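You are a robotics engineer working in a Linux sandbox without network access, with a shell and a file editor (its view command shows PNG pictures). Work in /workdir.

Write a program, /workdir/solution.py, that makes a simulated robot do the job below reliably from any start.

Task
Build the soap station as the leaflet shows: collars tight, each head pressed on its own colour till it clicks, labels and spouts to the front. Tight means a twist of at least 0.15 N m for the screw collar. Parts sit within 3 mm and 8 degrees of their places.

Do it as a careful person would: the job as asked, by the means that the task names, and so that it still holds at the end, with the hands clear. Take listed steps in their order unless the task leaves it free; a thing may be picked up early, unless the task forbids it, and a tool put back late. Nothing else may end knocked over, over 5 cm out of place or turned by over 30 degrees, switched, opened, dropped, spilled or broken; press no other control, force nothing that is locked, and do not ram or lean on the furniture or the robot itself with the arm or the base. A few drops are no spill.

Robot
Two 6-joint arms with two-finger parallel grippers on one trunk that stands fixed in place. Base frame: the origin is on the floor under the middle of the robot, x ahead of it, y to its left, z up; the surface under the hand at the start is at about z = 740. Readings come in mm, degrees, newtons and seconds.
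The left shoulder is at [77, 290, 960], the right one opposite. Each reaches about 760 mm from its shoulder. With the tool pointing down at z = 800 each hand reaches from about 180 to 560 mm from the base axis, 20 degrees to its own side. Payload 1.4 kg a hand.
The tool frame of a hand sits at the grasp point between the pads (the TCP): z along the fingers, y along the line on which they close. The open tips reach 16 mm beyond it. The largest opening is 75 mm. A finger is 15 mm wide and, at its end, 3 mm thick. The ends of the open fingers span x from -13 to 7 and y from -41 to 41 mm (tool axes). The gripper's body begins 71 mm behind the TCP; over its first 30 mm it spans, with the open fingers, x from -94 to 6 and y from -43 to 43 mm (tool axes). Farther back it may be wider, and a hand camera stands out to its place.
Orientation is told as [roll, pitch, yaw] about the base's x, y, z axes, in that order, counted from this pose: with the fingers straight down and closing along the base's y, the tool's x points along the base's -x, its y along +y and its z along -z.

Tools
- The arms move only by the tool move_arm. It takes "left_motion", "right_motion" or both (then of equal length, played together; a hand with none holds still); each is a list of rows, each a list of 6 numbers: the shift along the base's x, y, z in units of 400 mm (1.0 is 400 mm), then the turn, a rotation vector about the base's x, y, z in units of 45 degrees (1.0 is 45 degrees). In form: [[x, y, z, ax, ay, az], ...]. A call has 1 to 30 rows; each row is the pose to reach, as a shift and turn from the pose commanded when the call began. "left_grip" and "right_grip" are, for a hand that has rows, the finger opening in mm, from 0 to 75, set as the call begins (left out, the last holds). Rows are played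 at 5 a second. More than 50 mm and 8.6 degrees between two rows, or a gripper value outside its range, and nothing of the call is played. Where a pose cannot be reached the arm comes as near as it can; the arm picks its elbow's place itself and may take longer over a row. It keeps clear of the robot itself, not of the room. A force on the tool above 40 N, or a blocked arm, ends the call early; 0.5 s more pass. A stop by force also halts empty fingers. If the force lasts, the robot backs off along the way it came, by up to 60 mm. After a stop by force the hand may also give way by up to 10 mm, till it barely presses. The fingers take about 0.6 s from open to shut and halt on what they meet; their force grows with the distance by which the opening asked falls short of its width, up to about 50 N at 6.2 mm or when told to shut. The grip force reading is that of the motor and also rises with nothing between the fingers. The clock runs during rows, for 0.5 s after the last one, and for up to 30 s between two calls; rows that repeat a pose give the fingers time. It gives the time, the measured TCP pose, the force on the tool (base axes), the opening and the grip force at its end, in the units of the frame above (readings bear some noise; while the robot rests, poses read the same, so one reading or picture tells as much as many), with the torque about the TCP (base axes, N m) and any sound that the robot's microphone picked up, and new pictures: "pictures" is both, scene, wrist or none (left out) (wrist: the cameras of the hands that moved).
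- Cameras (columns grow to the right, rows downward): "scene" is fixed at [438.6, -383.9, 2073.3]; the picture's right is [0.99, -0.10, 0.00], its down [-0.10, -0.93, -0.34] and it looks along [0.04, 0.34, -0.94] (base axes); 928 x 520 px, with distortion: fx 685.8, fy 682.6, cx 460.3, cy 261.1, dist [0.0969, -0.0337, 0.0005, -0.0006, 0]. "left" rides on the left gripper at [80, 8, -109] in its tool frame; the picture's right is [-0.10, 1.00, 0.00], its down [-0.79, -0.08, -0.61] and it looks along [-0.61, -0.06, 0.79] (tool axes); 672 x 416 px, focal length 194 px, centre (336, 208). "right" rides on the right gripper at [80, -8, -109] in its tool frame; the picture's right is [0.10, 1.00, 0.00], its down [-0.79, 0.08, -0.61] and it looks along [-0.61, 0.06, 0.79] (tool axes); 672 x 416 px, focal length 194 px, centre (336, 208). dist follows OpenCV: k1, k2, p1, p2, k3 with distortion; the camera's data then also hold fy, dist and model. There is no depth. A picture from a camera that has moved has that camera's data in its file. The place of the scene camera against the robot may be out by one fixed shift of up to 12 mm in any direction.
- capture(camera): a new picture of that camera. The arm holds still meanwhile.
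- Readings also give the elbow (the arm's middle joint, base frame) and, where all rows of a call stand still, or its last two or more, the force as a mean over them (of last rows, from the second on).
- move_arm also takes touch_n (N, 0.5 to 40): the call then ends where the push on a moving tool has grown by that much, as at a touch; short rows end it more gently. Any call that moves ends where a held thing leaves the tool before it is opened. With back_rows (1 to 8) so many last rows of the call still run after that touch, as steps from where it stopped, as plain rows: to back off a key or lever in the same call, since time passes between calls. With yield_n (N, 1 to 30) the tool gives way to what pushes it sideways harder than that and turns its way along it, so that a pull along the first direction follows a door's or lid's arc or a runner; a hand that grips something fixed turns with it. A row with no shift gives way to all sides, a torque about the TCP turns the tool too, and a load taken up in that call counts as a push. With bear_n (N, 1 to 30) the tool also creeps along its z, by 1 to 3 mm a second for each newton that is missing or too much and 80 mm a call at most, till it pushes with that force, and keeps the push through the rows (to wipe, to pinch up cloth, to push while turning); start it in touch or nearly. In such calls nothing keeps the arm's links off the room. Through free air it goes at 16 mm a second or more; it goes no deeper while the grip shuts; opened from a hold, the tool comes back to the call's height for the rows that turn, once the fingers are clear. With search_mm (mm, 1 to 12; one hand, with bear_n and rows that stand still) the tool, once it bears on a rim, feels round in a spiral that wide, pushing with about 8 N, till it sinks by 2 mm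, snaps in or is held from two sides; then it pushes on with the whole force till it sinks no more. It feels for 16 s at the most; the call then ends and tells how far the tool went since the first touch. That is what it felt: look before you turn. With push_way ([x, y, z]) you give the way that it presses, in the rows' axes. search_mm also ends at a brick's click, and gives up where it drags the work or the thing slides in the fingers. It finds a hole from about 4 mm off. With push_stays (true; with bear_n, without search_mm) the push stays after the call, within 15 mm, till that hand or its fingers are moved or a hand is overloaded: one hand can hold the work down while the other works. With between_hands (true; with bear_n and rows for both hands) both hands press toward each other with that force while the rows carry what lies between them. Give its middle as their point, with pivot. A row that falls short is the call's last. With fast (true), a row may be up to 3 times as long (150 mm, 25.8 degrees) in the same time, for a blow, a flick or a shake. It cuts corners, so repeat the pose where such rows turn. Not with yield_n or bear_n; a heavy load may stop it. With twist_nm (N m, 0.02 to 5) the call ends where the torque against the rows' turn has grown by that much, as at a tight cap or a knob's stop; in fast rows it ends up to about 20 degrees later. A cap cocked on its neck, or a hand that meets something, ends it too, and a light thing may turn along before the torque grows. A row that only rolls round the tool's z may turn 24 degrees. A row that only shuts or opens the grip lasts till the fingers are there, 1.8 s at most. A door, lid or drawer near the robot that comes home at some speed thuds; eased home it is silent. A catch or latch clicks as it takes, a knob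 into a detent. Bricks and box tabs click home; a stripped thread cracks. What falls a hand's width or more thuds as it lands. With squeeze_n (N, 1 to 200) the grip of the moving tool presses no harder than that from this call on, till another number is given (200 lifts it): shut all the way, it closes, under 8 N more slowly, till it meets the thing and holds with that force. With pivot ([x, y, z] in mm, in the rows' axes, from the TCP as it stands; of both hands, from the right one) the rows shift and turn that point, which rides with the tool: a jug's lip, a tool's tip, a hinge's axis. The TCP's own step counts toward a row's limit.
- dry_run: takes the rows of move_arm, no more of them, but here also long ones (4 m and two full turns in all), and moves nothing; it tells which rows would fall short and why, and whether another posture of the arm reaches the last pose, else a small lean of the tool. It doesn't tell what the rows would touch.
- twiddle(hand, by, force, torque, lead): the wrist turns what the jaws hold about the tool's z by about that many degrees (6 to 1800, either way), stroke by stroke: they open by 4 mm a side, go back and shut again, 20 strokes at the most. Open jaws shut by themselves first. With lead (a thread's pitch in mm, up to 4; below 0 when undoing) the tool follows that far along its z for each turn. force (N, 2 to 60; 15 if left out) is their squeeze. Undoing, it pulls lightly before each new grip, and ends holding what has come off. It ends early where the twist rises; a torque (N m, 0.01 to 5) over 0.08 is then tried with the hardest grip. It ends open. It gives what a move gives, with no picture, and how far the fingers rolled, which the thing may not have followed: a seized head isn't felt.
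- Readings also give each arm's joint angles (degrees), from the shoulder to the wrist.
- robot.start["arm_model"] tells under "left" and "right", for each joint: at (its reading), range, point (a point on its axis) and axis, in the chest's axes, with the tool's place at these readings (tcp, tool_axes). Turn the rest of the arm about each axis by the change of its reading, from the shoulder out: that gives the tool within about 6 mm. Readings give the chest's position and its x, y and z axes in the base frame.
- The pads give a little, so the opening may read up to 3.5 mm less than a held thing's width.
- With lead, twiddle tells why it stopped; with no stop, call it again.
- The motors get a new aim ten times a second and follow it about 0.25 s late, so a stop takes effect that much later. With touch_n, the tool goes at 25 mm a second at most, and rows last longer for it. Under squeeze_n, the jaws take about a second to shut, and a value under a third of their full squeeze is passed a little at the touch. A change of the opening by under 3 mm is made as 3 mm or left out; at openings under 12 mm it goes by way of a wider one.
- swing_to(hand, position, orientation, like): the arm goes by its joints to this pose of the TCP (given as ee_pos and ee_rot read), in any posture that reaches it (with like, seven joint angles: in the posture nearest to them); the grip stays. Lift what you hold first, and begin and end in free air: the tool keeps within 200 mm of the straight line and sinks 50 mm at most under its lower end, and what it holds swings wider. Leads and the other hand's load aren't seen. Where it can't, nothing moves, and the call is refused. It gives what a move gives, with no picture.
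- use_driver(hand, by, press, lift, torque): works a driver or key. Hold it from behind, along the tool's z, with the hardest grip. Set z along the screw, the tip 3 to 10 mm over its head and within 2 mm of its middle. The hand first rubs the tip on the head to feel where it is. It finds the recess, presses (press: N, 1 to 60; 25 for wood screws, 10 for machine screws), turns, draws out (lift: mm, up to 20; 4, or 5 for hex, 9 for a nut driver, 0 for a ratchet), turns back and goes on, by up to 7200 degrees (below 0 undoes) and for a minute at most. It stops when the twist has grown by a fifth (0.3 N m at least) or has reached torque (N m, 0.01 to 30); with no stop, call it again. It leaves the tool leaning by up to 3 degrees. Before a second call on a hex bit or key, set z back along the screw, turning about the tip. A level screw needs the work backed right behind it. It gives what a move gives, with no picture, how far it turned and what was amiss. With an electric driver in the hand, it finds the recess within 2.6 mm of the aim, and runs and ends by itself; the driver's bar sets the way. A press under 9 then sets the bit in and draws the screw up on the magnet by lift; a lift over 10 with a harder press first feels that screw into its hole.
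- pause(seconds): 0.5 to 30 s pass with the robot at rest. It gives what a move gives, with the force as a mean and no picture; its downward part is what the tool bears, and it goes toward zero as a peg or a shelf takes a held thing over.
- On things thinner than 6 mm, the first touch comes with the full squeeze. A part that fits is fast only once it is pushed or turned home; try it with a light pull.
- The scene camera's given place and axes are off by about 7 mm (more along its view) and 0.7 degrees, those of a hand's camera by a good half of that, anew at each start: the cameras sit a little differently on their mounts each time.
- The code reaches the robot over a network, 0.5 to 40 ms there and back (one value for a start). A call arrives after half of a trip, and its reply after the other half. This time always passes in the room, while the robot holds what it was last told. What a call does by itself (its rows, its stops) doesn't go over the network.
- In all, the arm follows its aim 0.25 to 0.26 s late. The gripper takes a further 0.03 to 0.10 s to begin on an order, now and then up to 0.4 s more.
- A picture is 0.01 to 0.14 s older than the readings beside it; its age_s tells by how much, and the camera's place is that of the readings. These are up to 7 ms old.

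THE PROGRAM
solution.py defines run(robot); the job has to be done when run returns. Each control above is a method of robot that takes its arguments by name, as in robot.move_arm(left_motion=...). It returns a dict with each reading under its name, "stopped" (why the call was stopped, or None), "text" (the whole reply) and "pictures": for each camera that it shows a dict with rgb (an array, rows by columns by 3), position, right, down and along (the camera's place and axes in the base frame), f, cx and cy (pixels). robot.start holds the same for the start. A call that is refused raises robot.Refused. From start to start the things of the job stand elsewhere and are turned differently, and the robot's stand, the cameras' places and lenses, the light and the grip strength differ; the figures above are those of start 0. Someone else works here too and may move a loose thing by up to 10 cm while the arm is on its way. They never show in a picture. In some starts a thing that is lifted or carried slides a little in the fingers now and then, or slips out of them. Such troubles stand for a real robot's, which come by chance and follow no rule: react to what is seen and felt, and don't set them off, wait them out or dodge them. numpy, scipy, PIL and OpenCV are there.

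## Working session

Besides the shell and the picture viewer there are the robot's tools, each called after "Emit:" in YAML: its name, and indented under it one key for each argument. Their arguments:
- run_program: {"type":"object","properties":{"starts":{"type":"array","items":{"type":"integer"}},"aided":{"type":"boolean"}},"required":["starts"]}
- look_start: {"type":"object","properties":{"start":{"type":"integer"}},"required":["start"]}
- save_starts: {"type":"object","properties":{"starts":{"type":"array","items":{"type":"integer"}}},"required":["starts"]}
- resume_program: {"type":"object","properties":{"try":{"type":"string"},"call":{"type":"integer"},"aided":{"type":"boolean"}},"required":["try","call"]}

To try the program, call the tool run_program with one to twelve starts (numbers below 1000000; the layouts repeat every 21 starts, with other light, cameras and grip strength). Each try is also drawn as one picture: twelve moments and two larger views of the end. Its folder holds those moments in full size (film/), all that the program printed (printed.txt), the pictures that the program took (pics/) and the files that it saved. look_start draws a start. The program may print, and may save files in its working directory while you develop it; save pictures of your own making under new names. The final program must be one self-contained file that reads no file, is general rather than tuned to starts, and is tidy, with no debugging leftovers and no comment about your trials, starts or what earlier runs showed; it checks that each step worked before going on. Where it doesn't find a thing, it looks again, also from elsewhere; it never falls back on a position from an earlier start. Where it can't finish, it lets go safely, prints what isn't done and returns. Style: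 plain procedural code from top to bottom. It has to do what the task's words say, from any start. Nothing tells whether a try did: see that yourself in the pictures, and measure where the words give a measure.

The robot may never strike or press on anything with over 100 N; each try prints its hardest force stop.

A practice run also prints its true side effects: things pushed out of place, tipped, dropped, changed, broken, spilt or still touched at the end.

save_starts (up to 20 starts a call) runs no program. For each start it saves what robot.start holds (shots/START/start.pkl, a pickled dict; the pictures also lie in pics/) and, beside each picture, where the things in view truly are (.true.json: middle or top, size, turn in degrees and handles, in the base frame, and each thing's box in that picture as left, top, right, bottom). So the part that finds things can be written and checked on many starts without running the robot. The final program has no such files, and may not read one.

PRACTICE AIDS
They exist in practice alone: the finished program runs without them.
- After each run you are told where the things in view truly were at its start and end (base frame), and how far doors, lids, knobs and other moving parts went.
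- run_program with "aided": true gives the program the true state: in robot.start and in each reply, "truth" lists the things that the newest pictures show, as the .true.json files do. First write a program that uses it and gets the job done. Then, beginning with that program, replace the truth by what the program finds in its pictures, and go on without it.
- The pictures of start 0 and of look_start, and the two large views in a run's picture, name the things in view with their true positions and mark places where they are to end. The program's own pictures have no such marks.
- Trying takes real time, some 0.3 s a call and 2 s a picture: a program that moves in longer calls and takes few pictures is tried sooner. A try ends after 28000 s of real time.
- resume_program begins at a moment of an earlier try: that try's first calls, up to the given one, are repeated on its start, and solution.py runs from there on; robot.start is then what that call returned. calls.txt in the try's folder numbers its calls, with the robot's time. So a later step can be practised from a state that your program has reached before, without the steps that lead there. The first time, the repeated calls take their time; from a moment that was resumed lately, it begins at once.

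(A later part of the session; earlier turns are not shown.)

```bash
cd /workdir && cat dev/e2.py dev/aid.py dev/e1.py dev/off.py dev/log.py; cat tmp/pl.py
```

```text
# development wrappers: logging, snapshots, resuming
import pickle,json,glob
RESUME=json.load(open('/workdir/tmp/resume.json')) if os.path.exists('/workdir/tmp/resume.json') else {}
_print=print;LOGF=[None]
def print(*a,**k):
    if LOGF[0] is None: LOGF[0]=open('log.txt','a')
    k.pop('flush',None);_print(*a,file=LOGF[0],flush=True,**k)
    if isinstance(a[0],str) and a[0].startswith(('Trouble','Not done')) or 'END' in map(str,a[1:2]): _print(N() if 'robot' in JOB else '',*a,flush=True)
def N(): return JOB['robot'].n+JOB.get('n0',0)
def truth_of(kind_name,near=None):
    ts=[t for t in JOB.get('truth',[]) if kind_name in t['name']]
    return min(ts,key=lambda t:np.linalg.norm(np.subtract(t['centre'],near))) if ts else None
TN=dict(bottle='bottle',bar='locking bar',insert='pump insert',collar='collar',head='pump head')
_look=look
def look(hand):
    pic=JOB['robot'].capture(camera=hand);v=make_view(hand,pic['pictures'][hand]);v['n']=N()
    if 'truth' in pic:
        JOB['truth']=pic['truth'];h=truth_of('station holder',(0,0,0))
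        if h: JOB['H']=shift(*h['centre'][:2],740)@turn('z',h['yaw'])
        th=JOB.get('part')
        if th and 'H' in JOB and not JOB.get('quiet'):
            t=truth_of(TN[th['kind']],tool(hand)[:3,3])
            if t: print(f"    {N()} TRUE {t['name']} on holder",moved(inverse(JOB['H']),t['centre'])[:2],'foot',t['foot_top_z'][0]-740,'yaw',round(wrapped(t['yaw']-heading(JOB['H']))),'tilt',t['tilt'],flush=True)
    return v
_send=send
def send(hand,commands,may_stop=False,**o):
    try: return _send(hand,commands,may_stop,**o)
    finally:
        r=JOB['reply']
        if JOB.get('loud') or r['stopped'] or r.get('heard') or 'out of reach' in r['text']:
            T=true_pose(hand,backward(hand,inverse(shoulder(hand))@ARMS[hand]['command'])[0],ARMS[hand]['errors']);p=tool(hand)
            print(f"      {N()} z {p[2,3]-740:.1f} lag",-shortfall(hand,T)[3:]+ARMS[hand]['trim'][3:],'yaw',round(as_polar(hand,p)[3]),'F',r[hand+'_contact_force'],'Mz',r[hand+'_torque'][2],'op',r[hand+'_opening'],r['stopped'] or '',r.get('heard') or '','OOR' if 'out of reach' in r['text'] else '',flush=True)
def traced(name,loud=None,quiet=None,show=lambda *a:''):
    f=globals()[name]
    def g(*a,**k):
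        old=JOB.get('loud'),JOB.get('quiet'),VERBOSE[0];t0=time.process_time()
        if loud is not None: JOB['loud']=loud
        if quiet is not None: JOB['quiet']=quiet;VERBOSE[0]=not quiet
        print(f'{N()} {name}',show(*a),flush=True)
        try: return f(*a,**k)
        finally: JOB['loud'],JOB['quiet'],VERBOSE[0]=old
    globals()[name]=g
def _show_take(hand,thing,grip):
    JOB['part']=thing;return f"{hand} {thing['name']} w{grip['width']} {as_polar(hand,thing['pose']@grip['pose'])} in thing {as_polar('left',shoulder('left')@shift(300)@grip['pose'])[3:]}"
traced('take',show=_show_take);traced('survey',quiet=True);traced('search',quiet=True,show=lambda t:t['name']);traced('take_stock',quiet=True)
traced('lower',loud=True);traced('push_down',loud=True);traced('press',show=lambda t,s:t['name']);traced('tighten',loud=True);traced('line_up',loud=False,show=lambda h,s:as_polar(h,THINGS['holder']['pose']@s@ARMS[h]['grasp']));traced('check');traced('set_down');traced('let_go',loud=False)
traced('make_sure_of_front',quiet=True,show=lambda t,v:t['name']);traced('check_label',quiet=True)
_see_station=see_station
def see_station(view,*a):
    st,d=_see_station(view,*a)
    if view['held']:
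        P=inverse(st)@camera(view)@inverse(view['grasp']@ARMS[view['hand']]['mount']);print('    EST',view['held'],P[:3,3],round(heading(P),1))
    return st,d
_recover=recover
def recover():
    if JOB.get('saved')==N(): return _recover()
    JOB['saved']=N();pickle.dump((ARMS,THINGS,TRIED,JOB['places']),open(f'state_{N():04d}.pkl','wb'));print(N(),'state',round(JOB['reply']['time_s']),'s cpu',round(time.process_time()),flush=True)
    _recover()
_run=run
def run(robot):
    robot=Log(robot)
    if RESUME and robot.start['time_s']>1:
        A,T,R,P=pickle.load(open(f"/workdir/{RESUME['try']}/state_{RESUME['call']:04d}.pkl",'rb'));ARMS.update(A);THINGS.update(T);TRIED.update(R)
        for a in A.values(): a.setdefault('shut',False)
        for t in T.values():
            for k,v in dict(seen=True,fast=True,clicked=False,turned=0,votes=np.array([9.,0,0,0])).items(): t.setdefault(k,v)
        JOB.update(robot=robot,reply=robot.start,places=P,n0=RESUME['call']);fresh()
        global survey,begin
        survey=lambda:None;begin=lambda r:None
    if 'EXPERIMENT' in globals(): return EXPERIMENT(robot)
    _run(robot);print(N(),'END',round(JOB['reply']['time_s']),'s; fitted',len(group(THINGS['holder']))-1)
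import sys,os,time;sys.path.insert(0,'/workdir/dev')
from log import Log
np.set_printoptions(precision=1,suppress=True,linewidth=170)
COL={'soap':'purple','lotion':'orange','gel':'teal'}
def from_truth(ts):
    k=dict(insert=0,collar=0,head=0)
    for t in ts:
        n=t['name'];T=shift(*t['centre'][:2],t['foot_top_z'][0])@turn('z',t['yaw'])
        if n=='soap station holder': add_thing('holder','holder',T)
        elif n=='locking bar': add_thing('bar','bar',T)
        elif n=='pump holder': add_thing('block','block',T)
        elif 'bottle' in n: c=COL[n.split()[0]];add_thing(c+' bottle','bottle',T,c)
        elif n=='pump insert': k['insert']+=1;add_thing(f"insert {k['insert']}",'insert',raised(T,95.5))
        elif n=='screw collar': k['collar']+=1;add_thing(f"collar {k['collar']}",'collar',T)
        elif n=='pump head': c=COLOURS[k['head']];k['head']+=1;add_thing(c+' head','head',T@shift(y=13.2),c)
def say(tag,hand,T=None):
    r=JOB['reply'];e=''
    if T is not None: row=as_row(T,tool(hand));e=f'err {row[:3]*400} {row[3:]*45}'
    print(JOB['robot'].n,tag,e,'F',r[hand+'_contact_force'],'M',r[hand+'_torque'],'op',r[hand+'_opening'],r[hand+'_grasp_force'],r['stopped'] or '',{k:v for k,v in r.items() if not k.startswith(('left_','right_','chest','pictures','text','stopped','truth','time_s'))} or '',flush=True)
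def overlay(view,items,name,sc=2.5):
    im=np.clip(view['tones'][...,0]*190,0,255).astype(np.uint8)
    im=view['rgb'][:,:,::-1] if 'rgb' in view else np.dstack([im]*3)
    im=cv2.resize(np.ascontiguousarray(im[:300,120:560]),None,fx=sc,fy=sc,interpolation=cv2.INTER_CUBIC)
    for k,(own,others) in enumerate(items):
        for u in outline(view,own,others)['pixels']: cv2.circle(im,tuple(np.round(((u-[120,0]+.5)*sc-.5)*16).astype(int)),12,[(0,255,0),(255,255,0),(0,0,255)][k%3],-1,cv2.LINE_AA,4)
    os.makedirs('ov',exist_ok=True);cv2.imwrite(f'ov/{name}.jpg',im)
_make_view=make_view
def make_view(hand,picture):
    return dict(_make_view(hand,picture),rgb=picture['rgb'],n=getattr(JOB['robot'],'n',0))
def saved_truth(s):
    import json;ts={}
    for c in('scene','left','right'):
        for t in json.load(open(f'/workdir/shots/{s}/pics/000_{c}.true.json'))['things']: ts[t['name'],tuple(t['centre'])]=t
    from_truth(ts.values())
_say=say
def say(tag,hand,T=None):
    JOB['reply']={k:v for k,v in JOB['reply'].items() if 'allow a turn' not in k};_say(tag,hand,T)
def pieces_of(thing,T): return [(T,p) for p in thing['shape']]
def fresh():
    for n,t in list(THINGS.items()):
        t['shape']=add_thing(n,t['kind'],t['pose'],t['colour'])['shape'];THINGS[n]=t
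def save_state(name):
    import pickle;pickle.dump((ARMS,THINGS,JOB['robot'].n),open('/workdir/tmp/'+name+'.pkl','wb'))
def load_state(robot,name):
    import pickle;A,T,n=pickle.load(open('/workdir/tmp/'+name+'.pkl','rb'));ARMS.update(A);THINGS.update(T);JOB.update(robot=robot,reply=robot.start);fresh()
_fit_things=fit_things
VERBOSE=[True]
def fit_things(view,members,guess,doubt,**o):
    r=_fit_things(view,members,guess,doubt,**o)
    if VERBOSE[0]:
        names=[t['name'] for t,_ in members]
        print('   ',view.get('n'),'fit',names[0],len(names),round(r['share'],2),round(r['length']),untwist(inverse(guess)@r['pose']),flush=True)
        view.setdefault('items',[]).append(([(r['in_camera']@P,p) for t,P in members for p in t['shape']],surroundings(view,names)))
        overlay(view,view['items'],f"{view['n']:03d}")
    return r
"offline helpers"
import sys,pickle,types;sys.path.insert(0,'/workdir/dev');sys.path.insert(0,'/workdir/tmp')
exec(open('/workdir/dev/core.py').read());exec(open('/workdir/dev/aid.py').read());exec(open('/workdir/dev/e1.py').read())
from log import load
from m import montage
def view_at(C,n,h):
    k=max(i for i in range(n+1) if h+'_ee_pos' in C[i][3]);JOB['reply']=C[k][3];return dict(make_view(h,C[n][3]['pictures'][h]),n=n)
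def drawn(view,items,box=(120,0,560,300),sc=2,gamma=.7):
    x0,y0,x1,y1=box
    im=cv2.resize(np.ascontiguousarray((255*(view['rgb'][y0:y1,x0:x1,::-1]/255)**gamma).astype(np.uint8)),None,fx=sc,fy=sc,interpolation=cv2.INTER_CUBIC)
    for k,(own,others) in enumerate(items):
        for u in outline(view,own,others)['pixels']: cv2.circle(im,tuple(np.round(((u-[x0,y0]+.5)*sc-.5)*16).astype(int)),14,[(0,255,0),(255,255,0),(0,0,255)][k%3],-1,cv2.LINE_AA,4)
    return im
import os,pickle,time,numpy as np,cv2
class Log:
    "dev wrapper: records each call and reply in calls.pkl"
    def __init__(s,robot):
        s.r=robot;s.start=robot.start;s.Refused=robot.Refused;os.makedirs('im',exist_ok=True);s.f=open('calls.pkl','wb');s.n=0
        s.dump('start',{},robot.start)
    def dump(s,name,kw,rep):
        rep=dict(rep)
        for c,p in rep.get('pictures',{}).items(): cv2.imwrite(f'im/{s.n:03d}_{c}.png',p['rgb'][:,:,::-1],[cv2.IMWRITE_PNG_COMPRESSION,1])
        rep['pictures']={c:{k:v for k,v in p.items() if k!='rgb'} for c,p in rep.get('pictures',{}).items()}
        pickle.dump((s.n,name,kw,rep),s.f);s.f.flush()
    def __getattr__(s,name):
        def f(**kw):
            rep=getattr(s.r,name)(**kw);s.n+=1;s.dump(name,kw,rep);return rep
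        return f
def load(run,rgb=True):
    out=[]
    with open(run+'/calls.pkl','rb') as f:
        while True:
            try: c=pickle.load(f)
            except EOFError: break
            if rgb:
                for cam,p in c[3]['pictures'].items():
                    im=cv2.imread(f'{run}/im/{c[0]:03d}_{cam}.png')
                    if im is not None: p['rgb']=im[:,:,::-1].copy()
            out.append(c)
    return out
exec(open('/workdir/tmp/sv.py').read())
def setup(s):
    st=pickle.load(open(f'/workdir/shots/{s}/start.pkl','rb'));begin(types.SimpleNamespace(start=st))
    ts=[]
    for t in lay.things(s)+(lay.things(s+21) if s+21<40 else [])+[t for r in RUNS if int(r.split('start')[1])%21==s for t in load(r,False)[0][3]['truth']]:
        if not any(u['name']==t['name'] and np.linalg.norm(np.subtract(u['centre'],t['centre']))<8 for u in ts): ts.append(t)
    from_truth(ts);P=[THINGS[f'insert {i}']['pose'] for i in (1,2,3) if f'insert {i}' in THINGS]
    if 'block' not in THINGS:
        d=max((a[:2,3]-b[:2,3] for a in P for b in P),key=np.linalg.norm);add_thing('block','block',shift(*np.mean([p[:2,3] for p in P],0),740)@turn('z',math.degrees(math.atan2(d[1],d[0]))))
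    add_thing('rest','rest',upright(THINGS['bar']['pose'],TABLE));JOB['places']=[t['pose'][:2,3] for t in THINGS.values() if t['kind']!='stand']
    L={0:(776,190,-52),2:(792,52,-80),3:(756,-124,-84),5:(776,92,-88),7:(772,40,-96),9:(724,-48,-88),14:(784,228,-100),16:(696,-272,-92),17:(784,172,-84),18:(706,212,-44),19:(680,276,-40)}
    if s in L: add_thing('leaflet','leaflet',shift(*L[s][:2],740)@turn('z',L[s][2]))
if __name__=='__main__':
  for s in (range(int(sys.argv[1]),21,2) if len(sys.argv)<3 else map(int,sys.argv[2:])):
    setup(s);H=THINGS['holder'];t0=time.time();out=''
    order=sorted(range(3),key=lambda i:-np.linalg.norm(moved(H['pose'],((i-1)*PITCH,0,0))[:2]))
    steps=[(COLOURS[i]+' bottle',i) for i in order]+[('bar',1)]+[(f'{k} {n+1}',i) for k in('insert','collar') for n,i in enumerate(order)]+[(COLOURS[i]+' head',i) for i in order]
    for name,i in steps:
        if name not in THINGS: out+=' ?';continue
        th=THINGS[name];seat=shift((i-1)*PITCH,0,SEATS[th['kind']])
        for k in range(3):
            p=plan_carry(th,H['pose']@seat)
            if p is None: out+=f' {name}:NONE';break
            a=as_polar(p['hand'],p['goal']@p['grip']['pose'])
            out+=f" {th['kind'][:2]}{p['hand'][0].upper()}{'*RELAY' if p.get('relay') else ''}{'n' if p['grip']['width']==24 else ''}:{p['cost']:.0f}/{a[4]:.0f}"+(f"t{a[5]:.0f}" if abs(a[5])>1 else '')
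            if not p.get('relay'): seat=inverse(H['pose'])@p['goal'];break
            set_pose(th,p['goal'])
        set_seat(th,H,seat)
    print(s,out,round(time.time()-t0),'s',flush=True)
```

```bash
cd /workdir && ls runs/027_start63 | head -50; grep -n "take\|Trouble\|TRUE\|check\|tighten\|line_up" runs/027_start63/log.txt | cut -c1-170 | head -170
```

```text
calls.pkl
calls.txt
film
film.png
im
log.txt
ov
pics
printed.txt
solution.py
state_0039.pkl
state_0069.pkl
state_0070.pkl
state_0100.pkl
state_0101.pkl
state_0132.pkl
state_0133.pkl
state_0255.pkl
state_0256.pkl
state_0291.pkl
state_0292.pkl
state_0328.pkl
state_0329.pkl
state_0364.pkl
state_0365.pkl
state_0394.pkl
state_0395.pkl
state_0444.pkl
state_0445.pkl
state_0475.pkl
state_0476.pkl
state_0520.pkl
state_0521.pkl
state_0552.pkl
state_0553.pkl
state_0602.pkl
state_0603.pkl
state_0627.pkl
state_0631.pkl
state_0635.pkl
state_0639.pkl
state_0665.pkl
state_0666.pkl
state_0691.pkl
state_0692.pkl
state_0718.pkl
state_0719.pkl
state_0743.pkl
state_0766.pkl
state_0790.pkl
7:39 take left teal bottle w48 [ -1.4 306.8 814.1 -34.1  40.    0. ] in thing [ 0. 40.  0.]
8:    41 TRUE gel bottle on holder [-220.2  300.4] foot 0.0 yaw -11 tilt 0
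9:41 take_stock 
11:41 check_label 
12:    47 TRUE gel bottle on holder [-220.2  300.4] foot 0.0 yaw -11 tilt 0
14:    50 TRUE gel bottle on holder [-221.6  298.7] foot 68.0 yaw -11 tilt 0
16:50 line_up [-42.2 608.3 823.3  15.9  39.9   0.2]
17:    52 TRUE gel bottle on holder [68.8 -2.2] foot 48.0 yaw -2 tilt 1
35:    67 TRUE gel bottle on holder [74.3  0.3] foot 12.0 yaw -1 tilt 1
39:69 check 
40:    70 TRUE gel bottle on holder [74.7 -0.7] foot 12.0 yaw -1 tilt 0
43:70 check_label 
45:70 take left orange bottle w48 [  8.9 458.5 814.9   6.3  30.    0. ] in thing [ 0. 30.  0.]
46:    72 TRUE lotion bottle on holder [-124.6  437.1] foot 0.0 yaw 40 tilt 0
47:72 take_stock 
49:72 check_label 
50:    78 TRUE lotion bottle on holder [-124.6  437.1] foot 0.0 yaw 40 tilt 0
52:    81 TRUE lotion bottle on holder [-123.8  435.3] foot 66.0 yaw 40 tilt 0
54:81 line_up [-44.4 540.  824.3  19.2  29.3  -0.2]
55:    83 TRUE lotion bottle on holder [-2.7 -1.2] foot 49.0 yaw -1 tilt 1
73:    98 TRUE lotion bottle on holder [0.9 0.4] foot 12.0 yaw 0 tilt 0
77:100 check 
78:    101 TRUE lotion bottle on holder [0. 0.] foot 12.0 yaw 0 tilt 0
81:101 check_label 
83:101 take right purple bottle w48 [ 59.6 387.2 816.   31.4   0.    0. ] in thing [0. 0. 0.]
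84:    104 TRUE soap bottle on holder [-220.5   23.3] foot 0.0 yaw 115 tilt 0
85:104 take_stock 
87:104 check_label 
88:    110 TRUE soap bottle on holder [-220.5   23.3] foot 0.0 yaw 115 tilt 0
90:    113 TRUE soap bottle on holder [-221.1   22. ] foot 66.0 yaw 115 tilt 0
92:113 line_up [ 38.3 405.8 825.6 -62.7  -0.4   0.1]
93:    115 TRUE soap bottle on holder [-77.9   0.4] foot 50.0 yaw 0 tilt 0
111:    130 TRUE soap bottle on holder [-76.1   1.2] foot 13.0 yaw 0 tilt 0
115:132 check 
116:    133 TRUE soap bottle on holder [-76.1   1.2] foot 12.0 yaw 0 tilt 0
119:133 check_label 
121:133 take left bar w42.0 [-23.8 494.9 765.5 -39.6  30.    0. ] in thing [-180.   30.    0.]
122:    136 TRUE locking bar on holder [-11.7 188.5] foot 12.0 yaw -39 tilt 0
123:136 take_stock 
125:    142 TRUE locking bar on holder [-11.7 188.5] foot 12.0 yaw -39 tilt 0
127:    145 TRUE locking bar on holder [-13.9 188.6] foot 51.0 yaw -39 tilt 0
129:145 line_up [-44.5 537.9 854.8  19.6  30.    0.2]
130:    148 TRUE locking bar on holder [-3.6 40. ] foot 136.0 yaw 0 tilt 1
134:    150 TRUE locking bar on holder [ -2.1 -37.1] foot 144.0 yaw -1 tilt 1
149:    162 TRUE locking bar on holder [-0.1 -2.2] foot 130.0 yaw -1 tilt 0
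151:163 line_up [-44.5 537.8 854.7  19.4  30.7   0.3]
152:    166 TRUE locking bar on holder [-3.2 39.1] foot 135.0 yaw -1 tilt 1
156:    168 TRUE locking bar on holder [ -1.6 -35.7] foot 144.0 yaw 0 tilt 0
170:    179 TRUE locking bar on holder [ 1.2 -2.7] foot 128.0 yaw -1 tilt 1
172:180 line_up [-44.5 537.8 854.8  19.4  30.9   0.5]
173:    183 TRUE locking bar on holder [-4.5 39.6] foot 136.0 yaw 0 tilt 1
177:    185 TRUE locking bar on holder [ -1.2 -36.7] foot 145.0 yaw 0 tilt 0
192:    197 TRUE locking bar on holder [-0.1 -2.2] foot 127.0 yaw -1 tilt 1
194:198 line_up [-44.5 537.8 854.8  19.5  30.9   0.3]
195:    201 TRUE locking bar on holder [-4.1 38.7] foot 136.0 yaw 0 tilt 1
199:    203 TRUE locking bar on holder [ -1.2 -36.7] foot 145.0 yaw 0 tilt 0
214:    215 TRUE locking bar on holder [ 3.  -1.9] foot 130.0 yaw -1 tilt 0
216:216 line_up [-44.5 537.6 854.8  19.4  31.5   0.3]
217:    219 TRUE locking bar on holder [-2.8 38.2] foot 136.0 yaw 0 tilt 1
221:    221 TRUE locking bar on holder [ -1.6 -35.7] foot 144.0 yaw 0 tilt 0
236:    233 TRUE locking bar on holder [ 1.6 -3.7] foot 130.0 yaw -1 tilt 0
238:234 line_up [-44.5 537.5 854.7  19.3  32.2   0.4]
239:    237 TRUE locking bar on holder [-2.8 38.2] foot 136.0 yaw 0 tilt 1
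243:    239 TRUE locking bar on holder [ -0.8 -37.6] foot 143.0 yaw -1 tilt 0
260:    253 TRUE locking bar on holder [0. 0.] foot 108.0 yaw -1 tilt 0
264:255 check 
265:    256 TRUE locking bar on holder [0. 0.] foot 103.0 yaw -1 tilt 0
269:256 take left insert 3 w13 [-24.3 702.7 857.9   1.1  70.    0. ] in thing [-150.7   70.     0. ]
270:    258 TRUE pump insert on holder [203.  185.6] foot 5.0 yaw -29 tilt 0
271:258 take_stock 
273:    264 TRUE pump insert on holder [203.  185.6] foot 5.0 yaw -29 tilt 0
275:    267 TRUE pump insert on holder [203.5 184.7] foot 105.0 yaw -30 tilt 0
277:267 line_up [-42.  606.8 888.2  -4.5  70.9   0.4]
278:    269 TRUE pump insert on holder [73.9  1.2] foot 132.0 yaw -52 tilt 1
283:    272 TRUE pump insert on holder [76.1 -1.2] foot 80.0 yaw -53 tilt 0
304:    289 TRUE pump insert on holder [73.4 -0.2] foot 35.0 yaw -53 tilt 3
308:291 check 
309:    292 TRUE pump insert on holder [74.7 -0.7] foot 35.0 yaw -53 tilt 0
313:292 take right insert 2 w13 [ 20.9 723.5 855.9  -4.   78.    0. ] in thing [-111.4   78.     0. ]
314:    295 TRUE pump insert on holder [255.5 156.4] foot 5.0 yaw -29 tilt 0
315:295 take_stock 
317:    301 TRUE pump insert on holder [255.5 156.4] foot 5.0 yaw -29 tilt 0
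319:    304 TRUE pump insert on holder [255.9 155.5] foot 107.0 yaw -29 tilt 0
321:304 line_up [ 29.9 438.  885.4 -11.8  78.7  -2.6]
322:    306 TRUE pump insert on holder [ 3.  -1.9] foot 134.0 yaw -30 tilt 0
327:    309 TRUE pump insert on holder [3.2 2.5] foot 79.0 yaw -29 tilt 2
348:    326 TRUE pump insert on holder [1.  2.6] foot 35.0 yaw -30 tilt 1
352:328 check 
353:    329 TRUE pump insert on holder [-0.4  0.9] foot 35.0 yaw -25 tilt 0
357:329 take right insert 1 w13 [ 16.4 742.1 854.    0.4  85.    0. ] in thing [-111.4   85.     0. ]
358:    331 TRUE pump insert on holder [307.9 127.2] foot 5.0 yaw -29 tilt 0
359:331 take_stock 
361:    337 TRUE pump insert on holder [307.9 127.2] foot 5.0 yaw -29 tilt 0
363:    340 TRUE pump insert on holder [307.5 128.1] foot 108.0 yaw -29 tilt 0
365:340 line_up [ 39.  400.7 881.3 -46.2  87.    3.5]
366:    342 TRUE pump insert on holder [-72.9   1.5] foot 139.0 yaw -49 tilt 2
371:    345 TRUE pump insert on holder [-73.3   2.4] foot 78.0 yaw -49 tilt 2
392:    362 TRUE pump insert on holder [-73.7   3.3] foot 35.0 yaw -49 tilt 3
396:364 check 
397:    365 TRUE pump insert on holder [-75.1   1.6] foot 35.0 yaw -49 tilt 0
401:365 take right collar 1 w33 [  6.9 526.5 763.   21.   20.    0. ] in thing [30.3 20.   0. ]
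402:    367 TRUE screw collar on holder [190.4 -86. ] foot 0.0 yaw -23 tilt 0
403:367 take_stock 
405:    373 TRUE screw collar on holder [190.4 -86. ] foot 0.0 yaw -23 tilt 0
407:    376 TRUE screw collar on holder [191.8 -86.5] foot 32.0 yaw -23 tilt 0
409:376 line_up [ 22.5 490.2 880.3  11.9  19.3  -0.3]
410:    378 TRUE screw collar on holder [73.8 -1.1] foot 177.0 yaw -15 tilt 0
428:    392 TRUE screw collar on holder [74.3  0.3] foot 126.0 yaw -16 tilt 1
432:394 check 
433:    395 TRUE screw collar on holder [75.2  0.7] foot 124.0 yaw -16 tilt 0
437:395 tighten 
439:    397 TRUE screw collar on holder [75.2  0.7] foot 124.0 yaw -16 tilt 0
489:444 check 
490:    445 TRUE screw collar on holder [74.7 -0.7] foot 118.0 yaw -25 tilt 0
494:445 take right collar 3 w33 [  6.7 612.3 762.3  -9.3  40.    0. ] in thing [ 0. 40.  0.]
495:    447 TRUE screw collar on holder [268.  -43.8] foot 0.0 yaw 53 tilt 0
496:447 take_stock 
498:    453 TRUE screw collar on holder [268.  -43.8] foot 0.0 yaw 53 tilt 0
500:    456 TRUE screw collar on holder [268.9 -43.4] foot 29.0 yaw 53 tilt 0
502:456 line_up [ 30.  442.  880.4 -40.8  39.8   0.5]
503:    458 TRUE screw collar on holder [-0.3  3.1] foot 175.0 yaw 46 tilt 1
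522:    473 TRUE screw collar on holder [1.9 3. ] foot 133.0 yaw 45 tilt 2
526:475 check 
527:    476 TRUE screw collar on holder [-0.4  0.9] foot 124.0 yaw 43 tilt 0
531:476 tighten 
533:    478 TRUE screw collar on holder [-0.4  0.9] foot 124.0 yaw 43 tilt 0
575:520 check 
576:    521 TRUE screw collar on holder [0. 0.] foot 118.0 yaw 32 tilt 0
580:521 take left collar 2 w33 [-33.3 655.9 761.2   4.3  50.    0. ] in thing [-30.6  50.    0. ]
581:    524 TRUE screw collar on holder [147.9  83.4] foot 0.0 yaw -44 tilt 0
582:524 take_stock 
584:    530 TRUE screw collar on holder [147.9  83.4] foot 0.0 yaw -44 tilt 0
586:    533 TRUE screw collar on holder [147.4  82. ] foot 31.0 yaw -45 tilt 0
588:533 line_up [-47.7 466.4 879.8  23.   49.9  -0.1]
589:    535 TRUE screw collar on holder [-75.2  -0.7] foot 174.0 yaw -42 tilt 1
608:    550 TRUE screw collar on holder [-69.9  -0.5] foot 135.0 yaw -40 tilt 2
612:552 check 
613:    553 TRUE screw collar on holder [-76.1   1.2] foot 124.0 yaw -31 tilt 0
617:553 tighten 
620:    557 TRUE screw collar on holder [-76.1   1.2] foot 124.0 yaw -31 tilt 0
665:602 check 
666:    603 TRUE screw collar on holder [-74.7   0.7] foot 118.0 yaw -44 tilt 0
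670:603 take left teal head w27 [ 41.  151.1 762.   18.6 -40.    0. ] in thing [-74.1 -40.    0. ]
672:    606 TRUE pump head on holder [-440.1  329.5] foot 0.0 yaw 159 tilt 0
673:606 take_stock 
680:    612 TRUE pump head on holder [-440.1  329.5] foot 0.0 yaw 159 tilt 0
687:    618 TRUE pump head on holder [-440.1  329.5] foot 0.0 yaw 159 tilt 0
694:    624 TRUE pump head on holder [-440.1  329.5] foot 0.0 yaw 159 tilt 0
696:Trouble: the fingers missed the teal head
698:627 take left teal head w27 [ 41.  151.1 762.   18.6 -40.    0. ] in thing [-74.1 -40.    0. ]
700:    629 TRUE pump head on holder [-440.1  329.5] foot 0.0 yaw 159 tilt 0
701:629 take_stock 
706:Trouble: a move of the left hand was refused: row 2 steps farther than a row can; nothing moved
708:631 take left teal head w27 [ 41.  151.1 762.   18.6 -40.    0. ] in thing [-74.1 -40.    0. ]
710:    633 TRUE pump head on holder [-440.1  329.5] foot 0.0 yaw 159 tilt 0
711:633 take_stock 
716:Trouble: a move of the left hand was refused: row 2 steps farther than a row can; nothing moved
718:635 take left teal head w27 [ 41.  151.1 762.   18.6 -40.    0. ] in thing [-74.1 -40.    0. ]
720:    637 TRUE pump head on holder [-440.1  329.5] foot 0.0 yaw 159 tilt 0
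721:637 take_stock 
726:Trouble: a move of the left hand was refused: row 2 steps farther than a row can; nothing moved
728:639 take left orange head w27 [-34.1 185.5 762.   69.5 -40.    0. ] in thing [104. -40.   0.]
729:    641 TRUE pump head on holder [-338.8  141.4] foot 0.0 yaw -45 tilt 0
730:641 take_stock 
732:    647 TRUE pump head on holder [-338.8  141.4] foot 0.0 yaw -45 tilt 0
734:    650 TRUE pump head on holder [-337.1  140. ] foot 32.0 yaw -45 tilt 1
736:650 line_up [-44.1 538.3 914.2 124.3 -39.2   0.2]
737:    652 TRUE pump head on holder [ -2.3 -12. ] foot 190.0 yaw -1 tilt 0
752:    663 TRUE pump head on holder [ -0.6 -13.4] foot 156.0 yaw 0 tilt 1
756:665 check 
```

```bash
cd /workdir && sed -n '670,726p' runs/027_start63/log.txt | cut -c1-200; sed -n '756,900p' runs/027_start63/log.txt | cut -c1-170
```

```text
603 take left teal head w27 [ 41.  151.1 762.   18.6 -40.    0. ] in thing [-74.1 -40.    0. ]
      605 z 107.2 lag [0. 0. 0.] yaw 14 F [-1.1, -1.5, 2.1] Mz -0.01 op 43.4   OOR
    606 TRUE pump head on holder [-440.1  329.5] foot 0.0 yaw 159 tilt 0
606 take_stock 
    606 fit teal head 1 0.58 36 [ 0.   0.1  0.6 -2.7  1.5 -1. ]
      607 z 107.2 lag [0. 0. 0.] yaw 14 F [0.5, -1.3, 1.3] Mz -0.03 op 43.4   OOR
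      608 z 107.2 lag [0. 0. 0.] yaw 14 F [-0.7, -0.5, 1.6] Mz -0.01 op 43.4   OOR
      609 z 107.1 lag [0. 0. 0.] yaw 14 F [0.0, -0.6, 0.9] Mz -0.02 op 43.4   OOR
      610 z 107.1 lag [0. 0. 0.] yaw 14 F [-0.1, -0.6, 0.9] Mz -0.04 op 43.4   OOR
      611 z 107.1 lag [0. 0. 0.] yaw 14 F [-0.3, -0.4, 1.4] Mz -0.04 op 43.4   OOR
    612 TRUE pump head on holder [-440.1  329.5] foot 0.0 yaw 159 tilt 0
    612 fit teal head 1 0.58 37 [ 0.  -0.1  0.2  0.3  0.1 -0.6]
      613 z 107.1 lag [0. 0. 0.] yaw 14 F [-0.3, -0.3, 1.5] Mz -0.04 op 43.4   OOR
      614 z 107.1 lag [0. 0. 0.] yaw 14 F [0.4, -1.1, 2.2] Mz -0.04 op 43.4   OOR
      615 z 107.1 lag [0. 0. 0.] yaw 14 F [0.1, 0.3, 1.7] Mz -0.05 op 43.4   OOR
      616 z 107.1 lag [0. 0. 0.] yaw 14 F [-0.5, -1.1, 1.5] Mz 0.01 op 43.4   OOR
      617 z 107.0 lag [0. 0. 0.] yaw 14 F [-0.4, -1.1, 0.7] Mz -0.03 op 43.4   OOR
    618 TRUE pump head on holder [-440.1  329.5] foot 0.0 yaw 159 tilt 0
    618 fit teal head 1 0.57 37 [-0.   0.  -0.  -0.1 -0.2 -0.5]
      619 z 107.0 lag [0. 0. 0.] yaw 14 F [-0.3, -0.7, 2.8] Mz -0.03 op 43.4   OOR
      620 z 107.0 lag [0. 0. 0.] yaw 14 F [-1.4, -0.9, 1.5] Mz -0.02 op 43.4   OOR
      621 z 107.0 lag [0. 0. 0.] yaw 14 F [-0.1, -1.7, 0.8] Mz -0.01 op 43.4   OOR
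      622 z 107.0 lag [0. 0. 0.] yaw 14 F [-0.5, -1.6, 0.7] Mz -0.06 op 43.4   OOR
      623 z 107.0 lag [0. 0. 0.] yaw 14 F [-1.0, -1.5, 0.8] Mz -0.02 op 43.4   OOR
    624 TRUE pump head on holder [-440.1  329.5] foot 0.0 yaw 159 tilt 0
    624 fit teal head 1 0.57 37 [-0.   0.   0.  -0.   0.  -0.4]
Trouble: the fingers missed the teal head
627 state 966 s cpu 78
627 take left teal head w27 [ 41.  151.1 762.   18.6 -40.    0. ] in thing [-74.1 -40.    0. ]
      628 z 76.5 lag [0. 0. 0.] yaw -4 F [0.4, -0.2, 0.5] Mz -0.06 op 43.4   OOR
    629 TRUE pump head on holder [-440.1  329.5] foot 0.0 yaw 159 tilt 0
629 take_stock 
    629 fit teal head 1 0.58 47 [ 0.   0.   0.8 -2.2  1.8  0.1]
      630 z 76.3 lag [0. 0. 0.] yaw -4 F [-1.3, -0.9, 1.1] Mz -0.02 op 43.4   OOR
      631 z 76.3 lag [0. 0. 0.] yaw -4 F [-0.3, -0.7, 1.3] Mz -0.02 op 43.4   OOR
      631 z 76.3 lag [-10.1 -10.  -12. ] yaw -4 F [-0.3, -0.7, 1.3] Mz -0.02 op 43.4   OOR
Trouble: a move of the left hand was refused: row 2 steps farther than a row can; nothing moved
631 state 975 s cpu 83
631 take left teal head w27 [ 41.  151.1 762.   18.6 -40.    0. ] in thing [-74.1 -40.    0. ]
      632 z 76.2 lag [0. 0. 0.] yaw -4 F [0.0, -0.4, 1.0] Mz -0.07 op 43.4   OOR
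    633 TRUE pump head on holder [-440.1  329.5] foot 0.0 yaw 159 tilt 0
633 take_stock 
    633 fit teal head 1 0.59 47 [ 0.   0.   0.4 -1.9  1.9  0.2]
      634 z 76.2 lag [0. 0. 0.] yaw -4 F [-0.5, -0.1, 1.4] Mz -0.01 op 43.4   OOR
      635 z 76.2 lag [0. 0. 0.] yaw -4 F [-0.7, 0.2, 1.5] Mz -0.02 op 43.4   OOR
      635 z 76.2 lag [-10.1  -9.9 -12. ] yaw -4 F [-0.7, 0.2, 1.5] Mz -0.02 op 43.4   OOR
Trouble: a move of the left hand was refused: row 2 steps farther than a row can; nothing moved
635 state 982 s cpu 87
635 take left teal head w27 [ 41.  151.1 762.   18.6 -40.    0. ] in thing [-74.1 -40.    0. ]
      636 z 76.1 lag [0. 0. 0.] yaw -4 F [-0.3, -0.4, 1.4] Mz -0.02 op 43.4   OOR
    637 TRUE pump head on holder [-440.1  329.5] foot 0.0 yaw 159 tilt 0
637 take_stock 
    637 fit teal head 1 0.58 47 [ 0.   0.   0.6 -2.   1.8  0.1]
      638 z 76.1 lag [0. 0. 0.] yaw -4 F [-0.8, -0.2, 2.0] Mz -0.03 op 43.4   OOR
      639 z 76.1 lag [0. 0. 0.] yaw -4 F [-0.5, -0.6, 1.5] Mz -0.04 op 43.4   OOR
      639 z 76.1 lag [-10.1  -9.8 -12. ] yaw -4 F [-0.5, -0.6, 1.5] Mz -0.04 op 43.4   OOR
Trouble: a move of the left hand was refused: row 2 steps farther than a row can; nothing moved
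665 check 
    666 TRUE pump head on holder [ -0.6 -13.4] foot 156.0 yaw 0 tilt 1
    666 fit holder 12 0.66 334 [-0.1 -0.1 -0.3  2.3 -1.8  3.5]
    666 fit orange head 1 0.8 43 [-0.1  0.2 -0.4  0.   0.2  1.3]
666 state 1022 s cpu 94
666 press orange head
    669 TRUE pump head on holder [ -0.6 -13.4] foot 156.0 yaw 0 tilt 1
    669 fit holder 12 0.52 973 [ 0.  -0.   0.2 -0.6  1.1  1.3]
    669 fit orange head 1 0.73 47 [-0.4 -0.2  0.2 -0.2  1.  -0.2]
676 push_down 
      677 z 178.4 lag [1.1 0.2 3.3] yaw 36 F [1.8, 1.3, 6.3] Mz 0.03 op 26.0   
      678 z 177.4 lag [ 1.2 -0.4  5.3] yaw 36 F [1.7, 0.6, 12.1] Mz -0.02 op 26.0   
      679 z 176.5 lag [6.4 4.6 8.4] yaw 36 F [1.4, -0.3, 13.7] Mz 0.0 op 26.0   
      680 z 174.9 lag [7.1 5.2 9.9] yaw 36 F [0.9, 1.7, 14.7] Mz -0.01 op 26.0   
      681 z 173.2 lag [ 7.4  5.9 11.2] yaw 36 F [-0.1, 0.4, 18.9] Mz 0.01 op 26.0   
      682 z 172.4 lag [ 9.2  8.2 13.7] yaw 36 F [-0.1, -1.1, 21.5] Mz 0.0 op 26.0   
      683 z 171.0 lag [10.6  7.6 15.4] yaw 36 F [-2.9, -2.1, 23.2] Mz -0.02 op 26.0   
      684 z 168.9 lag [10.2  8.8 16.4] yaw 36 F [-2.7, -2.0, 25.9] Mz -0.01 op 26.0   
      685 z 165.8 lag [11.2  9.2 16.4] yaw 36 F [-0.7, -0.8, 26.3] Mz -0.01 op 26.0   
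      686 z 164.7 lag [11.   9.8 18.4] yaw 36 F [-4.7, -2.7, 29.1] Mz 0.02 op 26.0   
      687 z 164.5 lag [12.5 10.9 21.2] yaw 36 F [-1.1, -0.9, 32.8] Mz -0.04 op 26.0   
      688 z 162.5 lag [13.8 12.3 22.3] yaw 36 F [-1.1, -0.7, 36.5] Mz 0.04 op 26.0  snap 
689 let_go 
691 state 1065 s cpu 95
691 check 
    692 TRUE pump head on holder [ -0.6 -13.4] foot 152.0 yaw 0 tilt 0
    692 fit holder 12 0.53 950 [ 0.1 -0.   0.3 -1.   1.3  0.6]
    692 fit orange head 1 0.68 48 [-0.5 -0.4  0.1 -0.2  1.1 -2.1]
692 state 1065 s cpu 95
692 take right purple head w27 [ 59.8 545.1 763.   -4.6  20.    0. ] in thing [90.5 20.   0. ]
    694 TRUE pump head on holder [-209.9  171.5] foot 0.0 yaw -10 tilt 0
694 take_stock 
    694 fit purple head 1 0.58 50 [ 0.   0.  -0.2 -2.5  2.4 -1.7]
    700 TRUE pump head on holder [-209.9  171.5] foot 0.0 yaw -10 tilt 0
    700 fit purple head 1 0.44 51 [ 0.3  0.1  0.2 -1.3  0.3  1.2]
    703 TRUE pump head on holder [-209.5  170.5] foot 29.0 yaw -11 tilt 0
    703 fit purple head 1 0.75 32 [ 0.6  0.1 -0.8 -0.5  0.2 -0.7]
703 line_up [ 38.2 404.3 914.5  27.4  19.2  -0.3]
    705 TRUE pump head on holder [-72.3 -14.7] foot 192.0 yaw -1 tilt 1
    705 fit purple head 1 0.85 31 [-0.  -0.   0.3 -0.1  0.1 -0.1]
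    705 fit holder 12 0.53 985 [ 0.1  0.1  0.1 -0.4  0.   1. ]
    EST purple head [-72.6   0.5 189.6] -0.6
    705 fit purple bottle 2 0.55 117 [ 0.4 -0.  -0.1  0.3 -1.1 -0. ]
706 lower 
      707 z 203.8 lag [ 0.6 -1.1  0.1] yaw 27 F [0.3, 0.5, 2.1] Mz -0.01 op 26.0   
      708 z 200.5 lag [-0.1 -1.3 -0.2] yaw 27 F [2.6, 1.5, 1.3] Mz 0.02 op 26.0   
      709 z 198.1 lag [ 0.2 -1.1  0.4] yaw 27 F [0.1, -0.3, 2.0] Mz -0.03 op 26.0   
      710 z 194.0 lag [ 0.2 -0.  -0.6] yaw 27 F [2.3, 1.7, 1.7] Mz 0.01 op 26.0   
      711 z 191.2 lag [ 0.  -0.2 -0.4] yaw 27 F [2.2, 1.4, 0.9] Mz 0.0 op 26.0   
      712 z 189.8 lag [0.1 0.3 1.2] yaw 27 F [2.4, 2.5, 1.3] Mz 0.02 op 26.0   
      713 z 184.9 lag [-0.3 -0.1 -0. ] yaw 27 F [0.6, 0.2, 1.8] Mz 0.0 op 26.0   
      714 z 182.3 lag [-0.5  0.   1. ] yaw 27 F [-0.3, 0.0, 2.8] Mz 0.03 op 26.0   
      715 z 181.2 lag [0.8 0.5 3.5] yaw 27 F [1.0, 0.4, 8.5] Mz -0.01 op 26.0   
    716 TRUE pump head on holder [-74.5 -14.6] foot 162.0 yaw -1 tilt 0
    716 fit purple head 1 0.82 31 [ 0.  -0.   0.1 -0.1  0.1 -0.1]
716 let_go 
718 state 1100 s cpu 97
718 check 
    719 TRUE pump head on holder [-74.5 -14.6] foot 143.0 yaw 1 tilt 19
    719 fit holder 13 0.51 955 [0.  0.  0.2 0.  0.2 0.5]
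    719 fit purple head 1 0.66 41 [ 0.3  0.3  0.6  1.1  0.2 -2.1]
719 state 1100 s cpu 98
719 press purple head
    721 TRUE pump head on holder [-74.5 -14.6] foot 143.0 yaw 1 tilt 19
    721 fit holder 13 0.53 904 [-0.1 -0.   0.1 -0.8  0.3  0.2]
    721 fit purple head 1 0.56 48 [ 0.2  0.1  0.5  1.1  0.1 -2.7]
728 push_down 
      729 z 171.1 lag [ 0.1 -0.5  0. ] yaw 27 F [3.5, 2.7, 5.2] Mz 0.01 op 26.0   
      730 z 170.8 lag [ 0.8 -0.6  2.7] yaw 27 F [3.4, 2.8, 8.6] Mz -0.02 op 26.0   
      731 z 169.9 lag [ 0.6 -0.5  4.9] yaw 27 F [1.4, 1.6, 11.4] Mz 0.01 op 26.0   
      732 z 169.4 lag [ 1.  -0.8  7.3] yaw 27 F [1.5, 2.0, 15.1] Mz -0.04 op 26.0   
      733 z 168.7 lag [ 1.1 -1.   9.7] yaw 27 F [0.4, 0.7, 21.1] Mz -0.07 op 26.0   
      734 z 167.8 lag [ 1.1 -0.8 11.7] yaw 27 F [-2.8, -1.0, 22.8] Mz -0.03 op 26.0   
      735 z 166.5 lag [ 0.7 -1.7 13.5] yaw 27 F [-1.8, -1.1, 25.7] Mz -0.04 op 26.0   
      736 z 164.1 lag [ 0.7 -2.5 14. ] yaw 27 F [-1.4, 0.2, 26.5] Mz 0.0 op 26.0   
      737 z 161.4 lag [ 0.5 -2.5 14.3] yaw 27 F [-3.1, -1.3, 28.4] Mz 0.0 op 26.0   
      738 z 160.9 lag [ 0.6 -2.7 16.8] yaw 27 F [-0.8, 0.1, 33.0] Mz -0.04 op 25.7   
      739 z 160.1 lag [ 0.7 -2.6 19.1] yaw 27 F [-0.4, 0.3, 37.0] Mz -0.03 op 25.7   
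      740 z 168.1 lag [0. 0. 0.] yaw 27 F [-4.0, -1.2, 13.8] Mz 0.04 op 25.7 stopped in row 3 (right hand): the force on the tool passed its limit at 41 N (the readings a
741 let_go 
Trouble: the purple head does not click
743 state 1132 s cpu 98
743 press purple head
    745 TRUE pump head on holder [-74.9 -13.7] foot 145.0 yaw 0 tilt 15
    745 fit holder 13 0.52 855 [ 0.1 -0.1 -0.2  1.2 -0.2  1.3]
    745 fit purple head 1 0.53 49 [ 0.3  0.7 -2.3  1.3 -0.  -2. ]
752 push_down 
      753 z 171.7 lag [-0.2 -0.1 -0.9] yaw 11 F [1.5, 2.0, 3.5] Mz -0.01 op 26.0   
      754 z 170.8 lag [-0.5  0.5  1.2] yaw 11 F [3.7, 3.2, 9.3] Mz -0.07 op 26.0   
      755 z 170.0 lag [-0.4  0.2  3.3] yaw 11 F [1.8, 2.8, 13.3] Mz -0.03 op 26.0   
      756 z 169.5 lag [ 0.1 -0.   5.8] yaw 11 F [2.4, 1.9, 17.9] Mz -0.04 op 26.0   
      757 z 168.7 lag [-0.2  0.4  8.1] yaw 11 F [0.6, 0.0, 21.3] Mz -0.04 op 26.0   
      758 z 167.8 lag [ 0.1  0.2 10.2] yaw 11 F [-2.0, -1.1, 24.1] Mz -0.01 op 26.0   
      759 z 166.2 lag [-1.1 -0.3 11.6] yaw 11 F [-1.3, -1.1, 27.3] Mz -0.05 op 26.0   
      760 z 164.0 lag [-1.5 -0.1 12.3] yaw 11 F [0.0, -0.2, 28.7] Mz 0.0 op 26.0   
      761 z 162.0 lag [-1.1 -0.4 13.3] yaw 11 F [-4.1, -2.6, 29.1] Mz -0.05 op 26.0   
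      762 z 161.1 lag [-1.5 -0.5 15.5] yaw 11 F [-3.7, -1.9, 33.4] Mz -0.05 op 26.0   
      763 z 169.1 lag [0. 0. 0.] yaw 11 F [-1.1, -0.8, 14.7] Mz 0.01 op 26.0 stopped in row 4 (right hand): the force on the tool passed its limit at 41 N (the readings a
764 let_go 
Trouble: the purple head does not click
766 state 1164 s cpu 99
766 press purple head
    768 TRUE pump head on holder [-74.9 -13.7] foot 146.0 yaw 1 tilt 14
    768 fit holder 13 0.54 950 [ 0.   0.1  0.2 -1.6  0.6  0.7]
    768 fit purple head 1 0.63 46 [-0.   0.2  3.7 -0.5  1.  -2.4]
775 push_down 
      776 z 170.7 lag [ 0.3 -1.2 -1. ] yaw 43 F [4.6, 2.9, 6.6] Mz 0.06 op 26.0   
      777 z 169.6 lag [ 1.1 -1.1  0.9] yaw 43 F [4.1, 2.6, 11.1] Mz 0.01 op 26.0   
      778 z 169.0 lag [ 1.  -0.4  3.3] yaw 42 F [2.7, 1.7, 14.1] Mz 0.05 op 26.0   
      779 z 168.5 lag [ 1.1 -0.6  5.8] yaw 42 F [2.6, 0.4, 17.1] Mz 0.07 op 26.0   
      780 z 167.6 lag [ 1.8 -1.   7.9] yaw 42 F [0.7, -0.1, 22.2] Mz 0.02 op 26.0   
      781 z 166.9 lag [ 1.6 -1.5 10.2] yaw 42 F [0.2, 0.2, 23.9] Mz 0.01 op 26.0   
      782 z 165.0 lag [ 1.1 -2.5 11.3] yaw 42 F [-0.6, -0.2, 27.3] Mz 0.06 op 26.0   
      783 z 162.4 lag [ 0.8 -2.5 11.7] yaw 42 F [-1.0, 0.6, 27.8] Mz 0.01 op 26.0   
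      784 z 160.8 lag [ 1.2 -3.2 13.1] yaw 42 F [-0.3, 0.0, 29.4] Mz 0.01 op 26.0   
      785 z 160.2 lag [ 1.  -2.7 15.5] yaw 42 F [-3.9, -3.5, 31.7] Mz 0.06 op 26.0   
      786 z 159.6 lag [ 1.1 -2.8 17.9] yaw 42 F [1.3, 0.2, 38.0] Mz 0.02 op 26.0   
      787 z 167.8 lag [0. 0. 0.] yaw 42 F [-3.4, -2.3, 14.2] Mz 0.0 op 26.0 stopped in row 3 (right hand): the force on the tool passed its limit at 42 N (the readings ar
788 let_go 
Trouble: the purple head does not click
790 state 1197 s cpu 100
790 press purple head
    792 TRUE pump head on holder [-76.2 -13.1] foot 149.0 yaw -3 tilt 9
    792 fit holder 13 0.52 951 [ 0.  -0.1 -0.2  1.2 -0.9  1. ]
    792 fit purple head 1 0.53 49 [-0.2  0.9 -3.7  0.4  0.9 -2. ]
799 push_down 
      800 z 172.8 lag [ 0.1 -0.6 -0.2] yaw 11 F [-0.9, 0.7, 6.2] Mz -0.05 op 26.0   
      801 z 172.0 lag [3.8 2.9 2.9] yaw 11 F [1.9, 2.4, 11.8] Mz -0.06 op 26.0   
      802 z 171.2 lag [6.9 5.8 5.6] yaw 12 F [0.2, 0.4, 17.0] Mz -0.07 op 26.0   
      803 z 170.4 lag [9.1 8.7 8.3] yaw 12 F [0.1, -0.1, 20.4] Mz -0.02 op 26.0   
      804 z 169.2 lag [10.  10.  10.3] yaw 12 F [-1.3, -1.0, 23.2] Mz -0.02 op 26.0   
      805 z 166.9 lag [11.  11.  11.2] yaw 12 F [-1.0, -0.7, 24.3] Mz -0.02 op 26.0   
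      806 z 165.0 lag [11.9 10.4 12.3] yaw 12 F [-1.0, -1.3, 25.3] Mz -0.04 op 26.0   
      807 z 162.5 lag [12.  11.6 13. ] yaw 12 F [-3.1, -1.6, 25.8] Mz -0.03 op 26.0   
      808 z 161.4 lag [12.3 12.1 14.9] yaw 12 F [-1.8, -0.4, 31.5] Mz 0.03 op 26.0   
      809 z 160.5 lag [15.3 14.7 17.2] yaw 12 F [-2.3, -1.5, 33.2] Mz -0.01 op 26.0   
      810 z 168.2 lag [0. 0. 0.] yaw 12 F [-3.3, -2.1, 16.2] Mz -0.02 op 26.0 stopped in row 4 (right hand): the force on the tool passed its limit at 45 N (the readings 
811 let_go 
Trouble: the purple head does not click
813 state 1230 s cpu 101
813 take left teal head w27 [ 40.5 151.4 762.    4.1 -40.    0. ] in thing [-89. -40.   0.]
      815 z 79.9 lag [0. 0. 0.] yaw -6 F [0.4, 0.6, 0.4] Mz -0.07 op 42.9   OOR
    816 TRUE pump head on holder [-440.1  329.5] foot 0.0 yaw 159 tilt 0
816 take_stock 
    816 fit teal head 1 0.58 46 [ 0.   0.   1.1 -1.7  1.8 -0.5]
```

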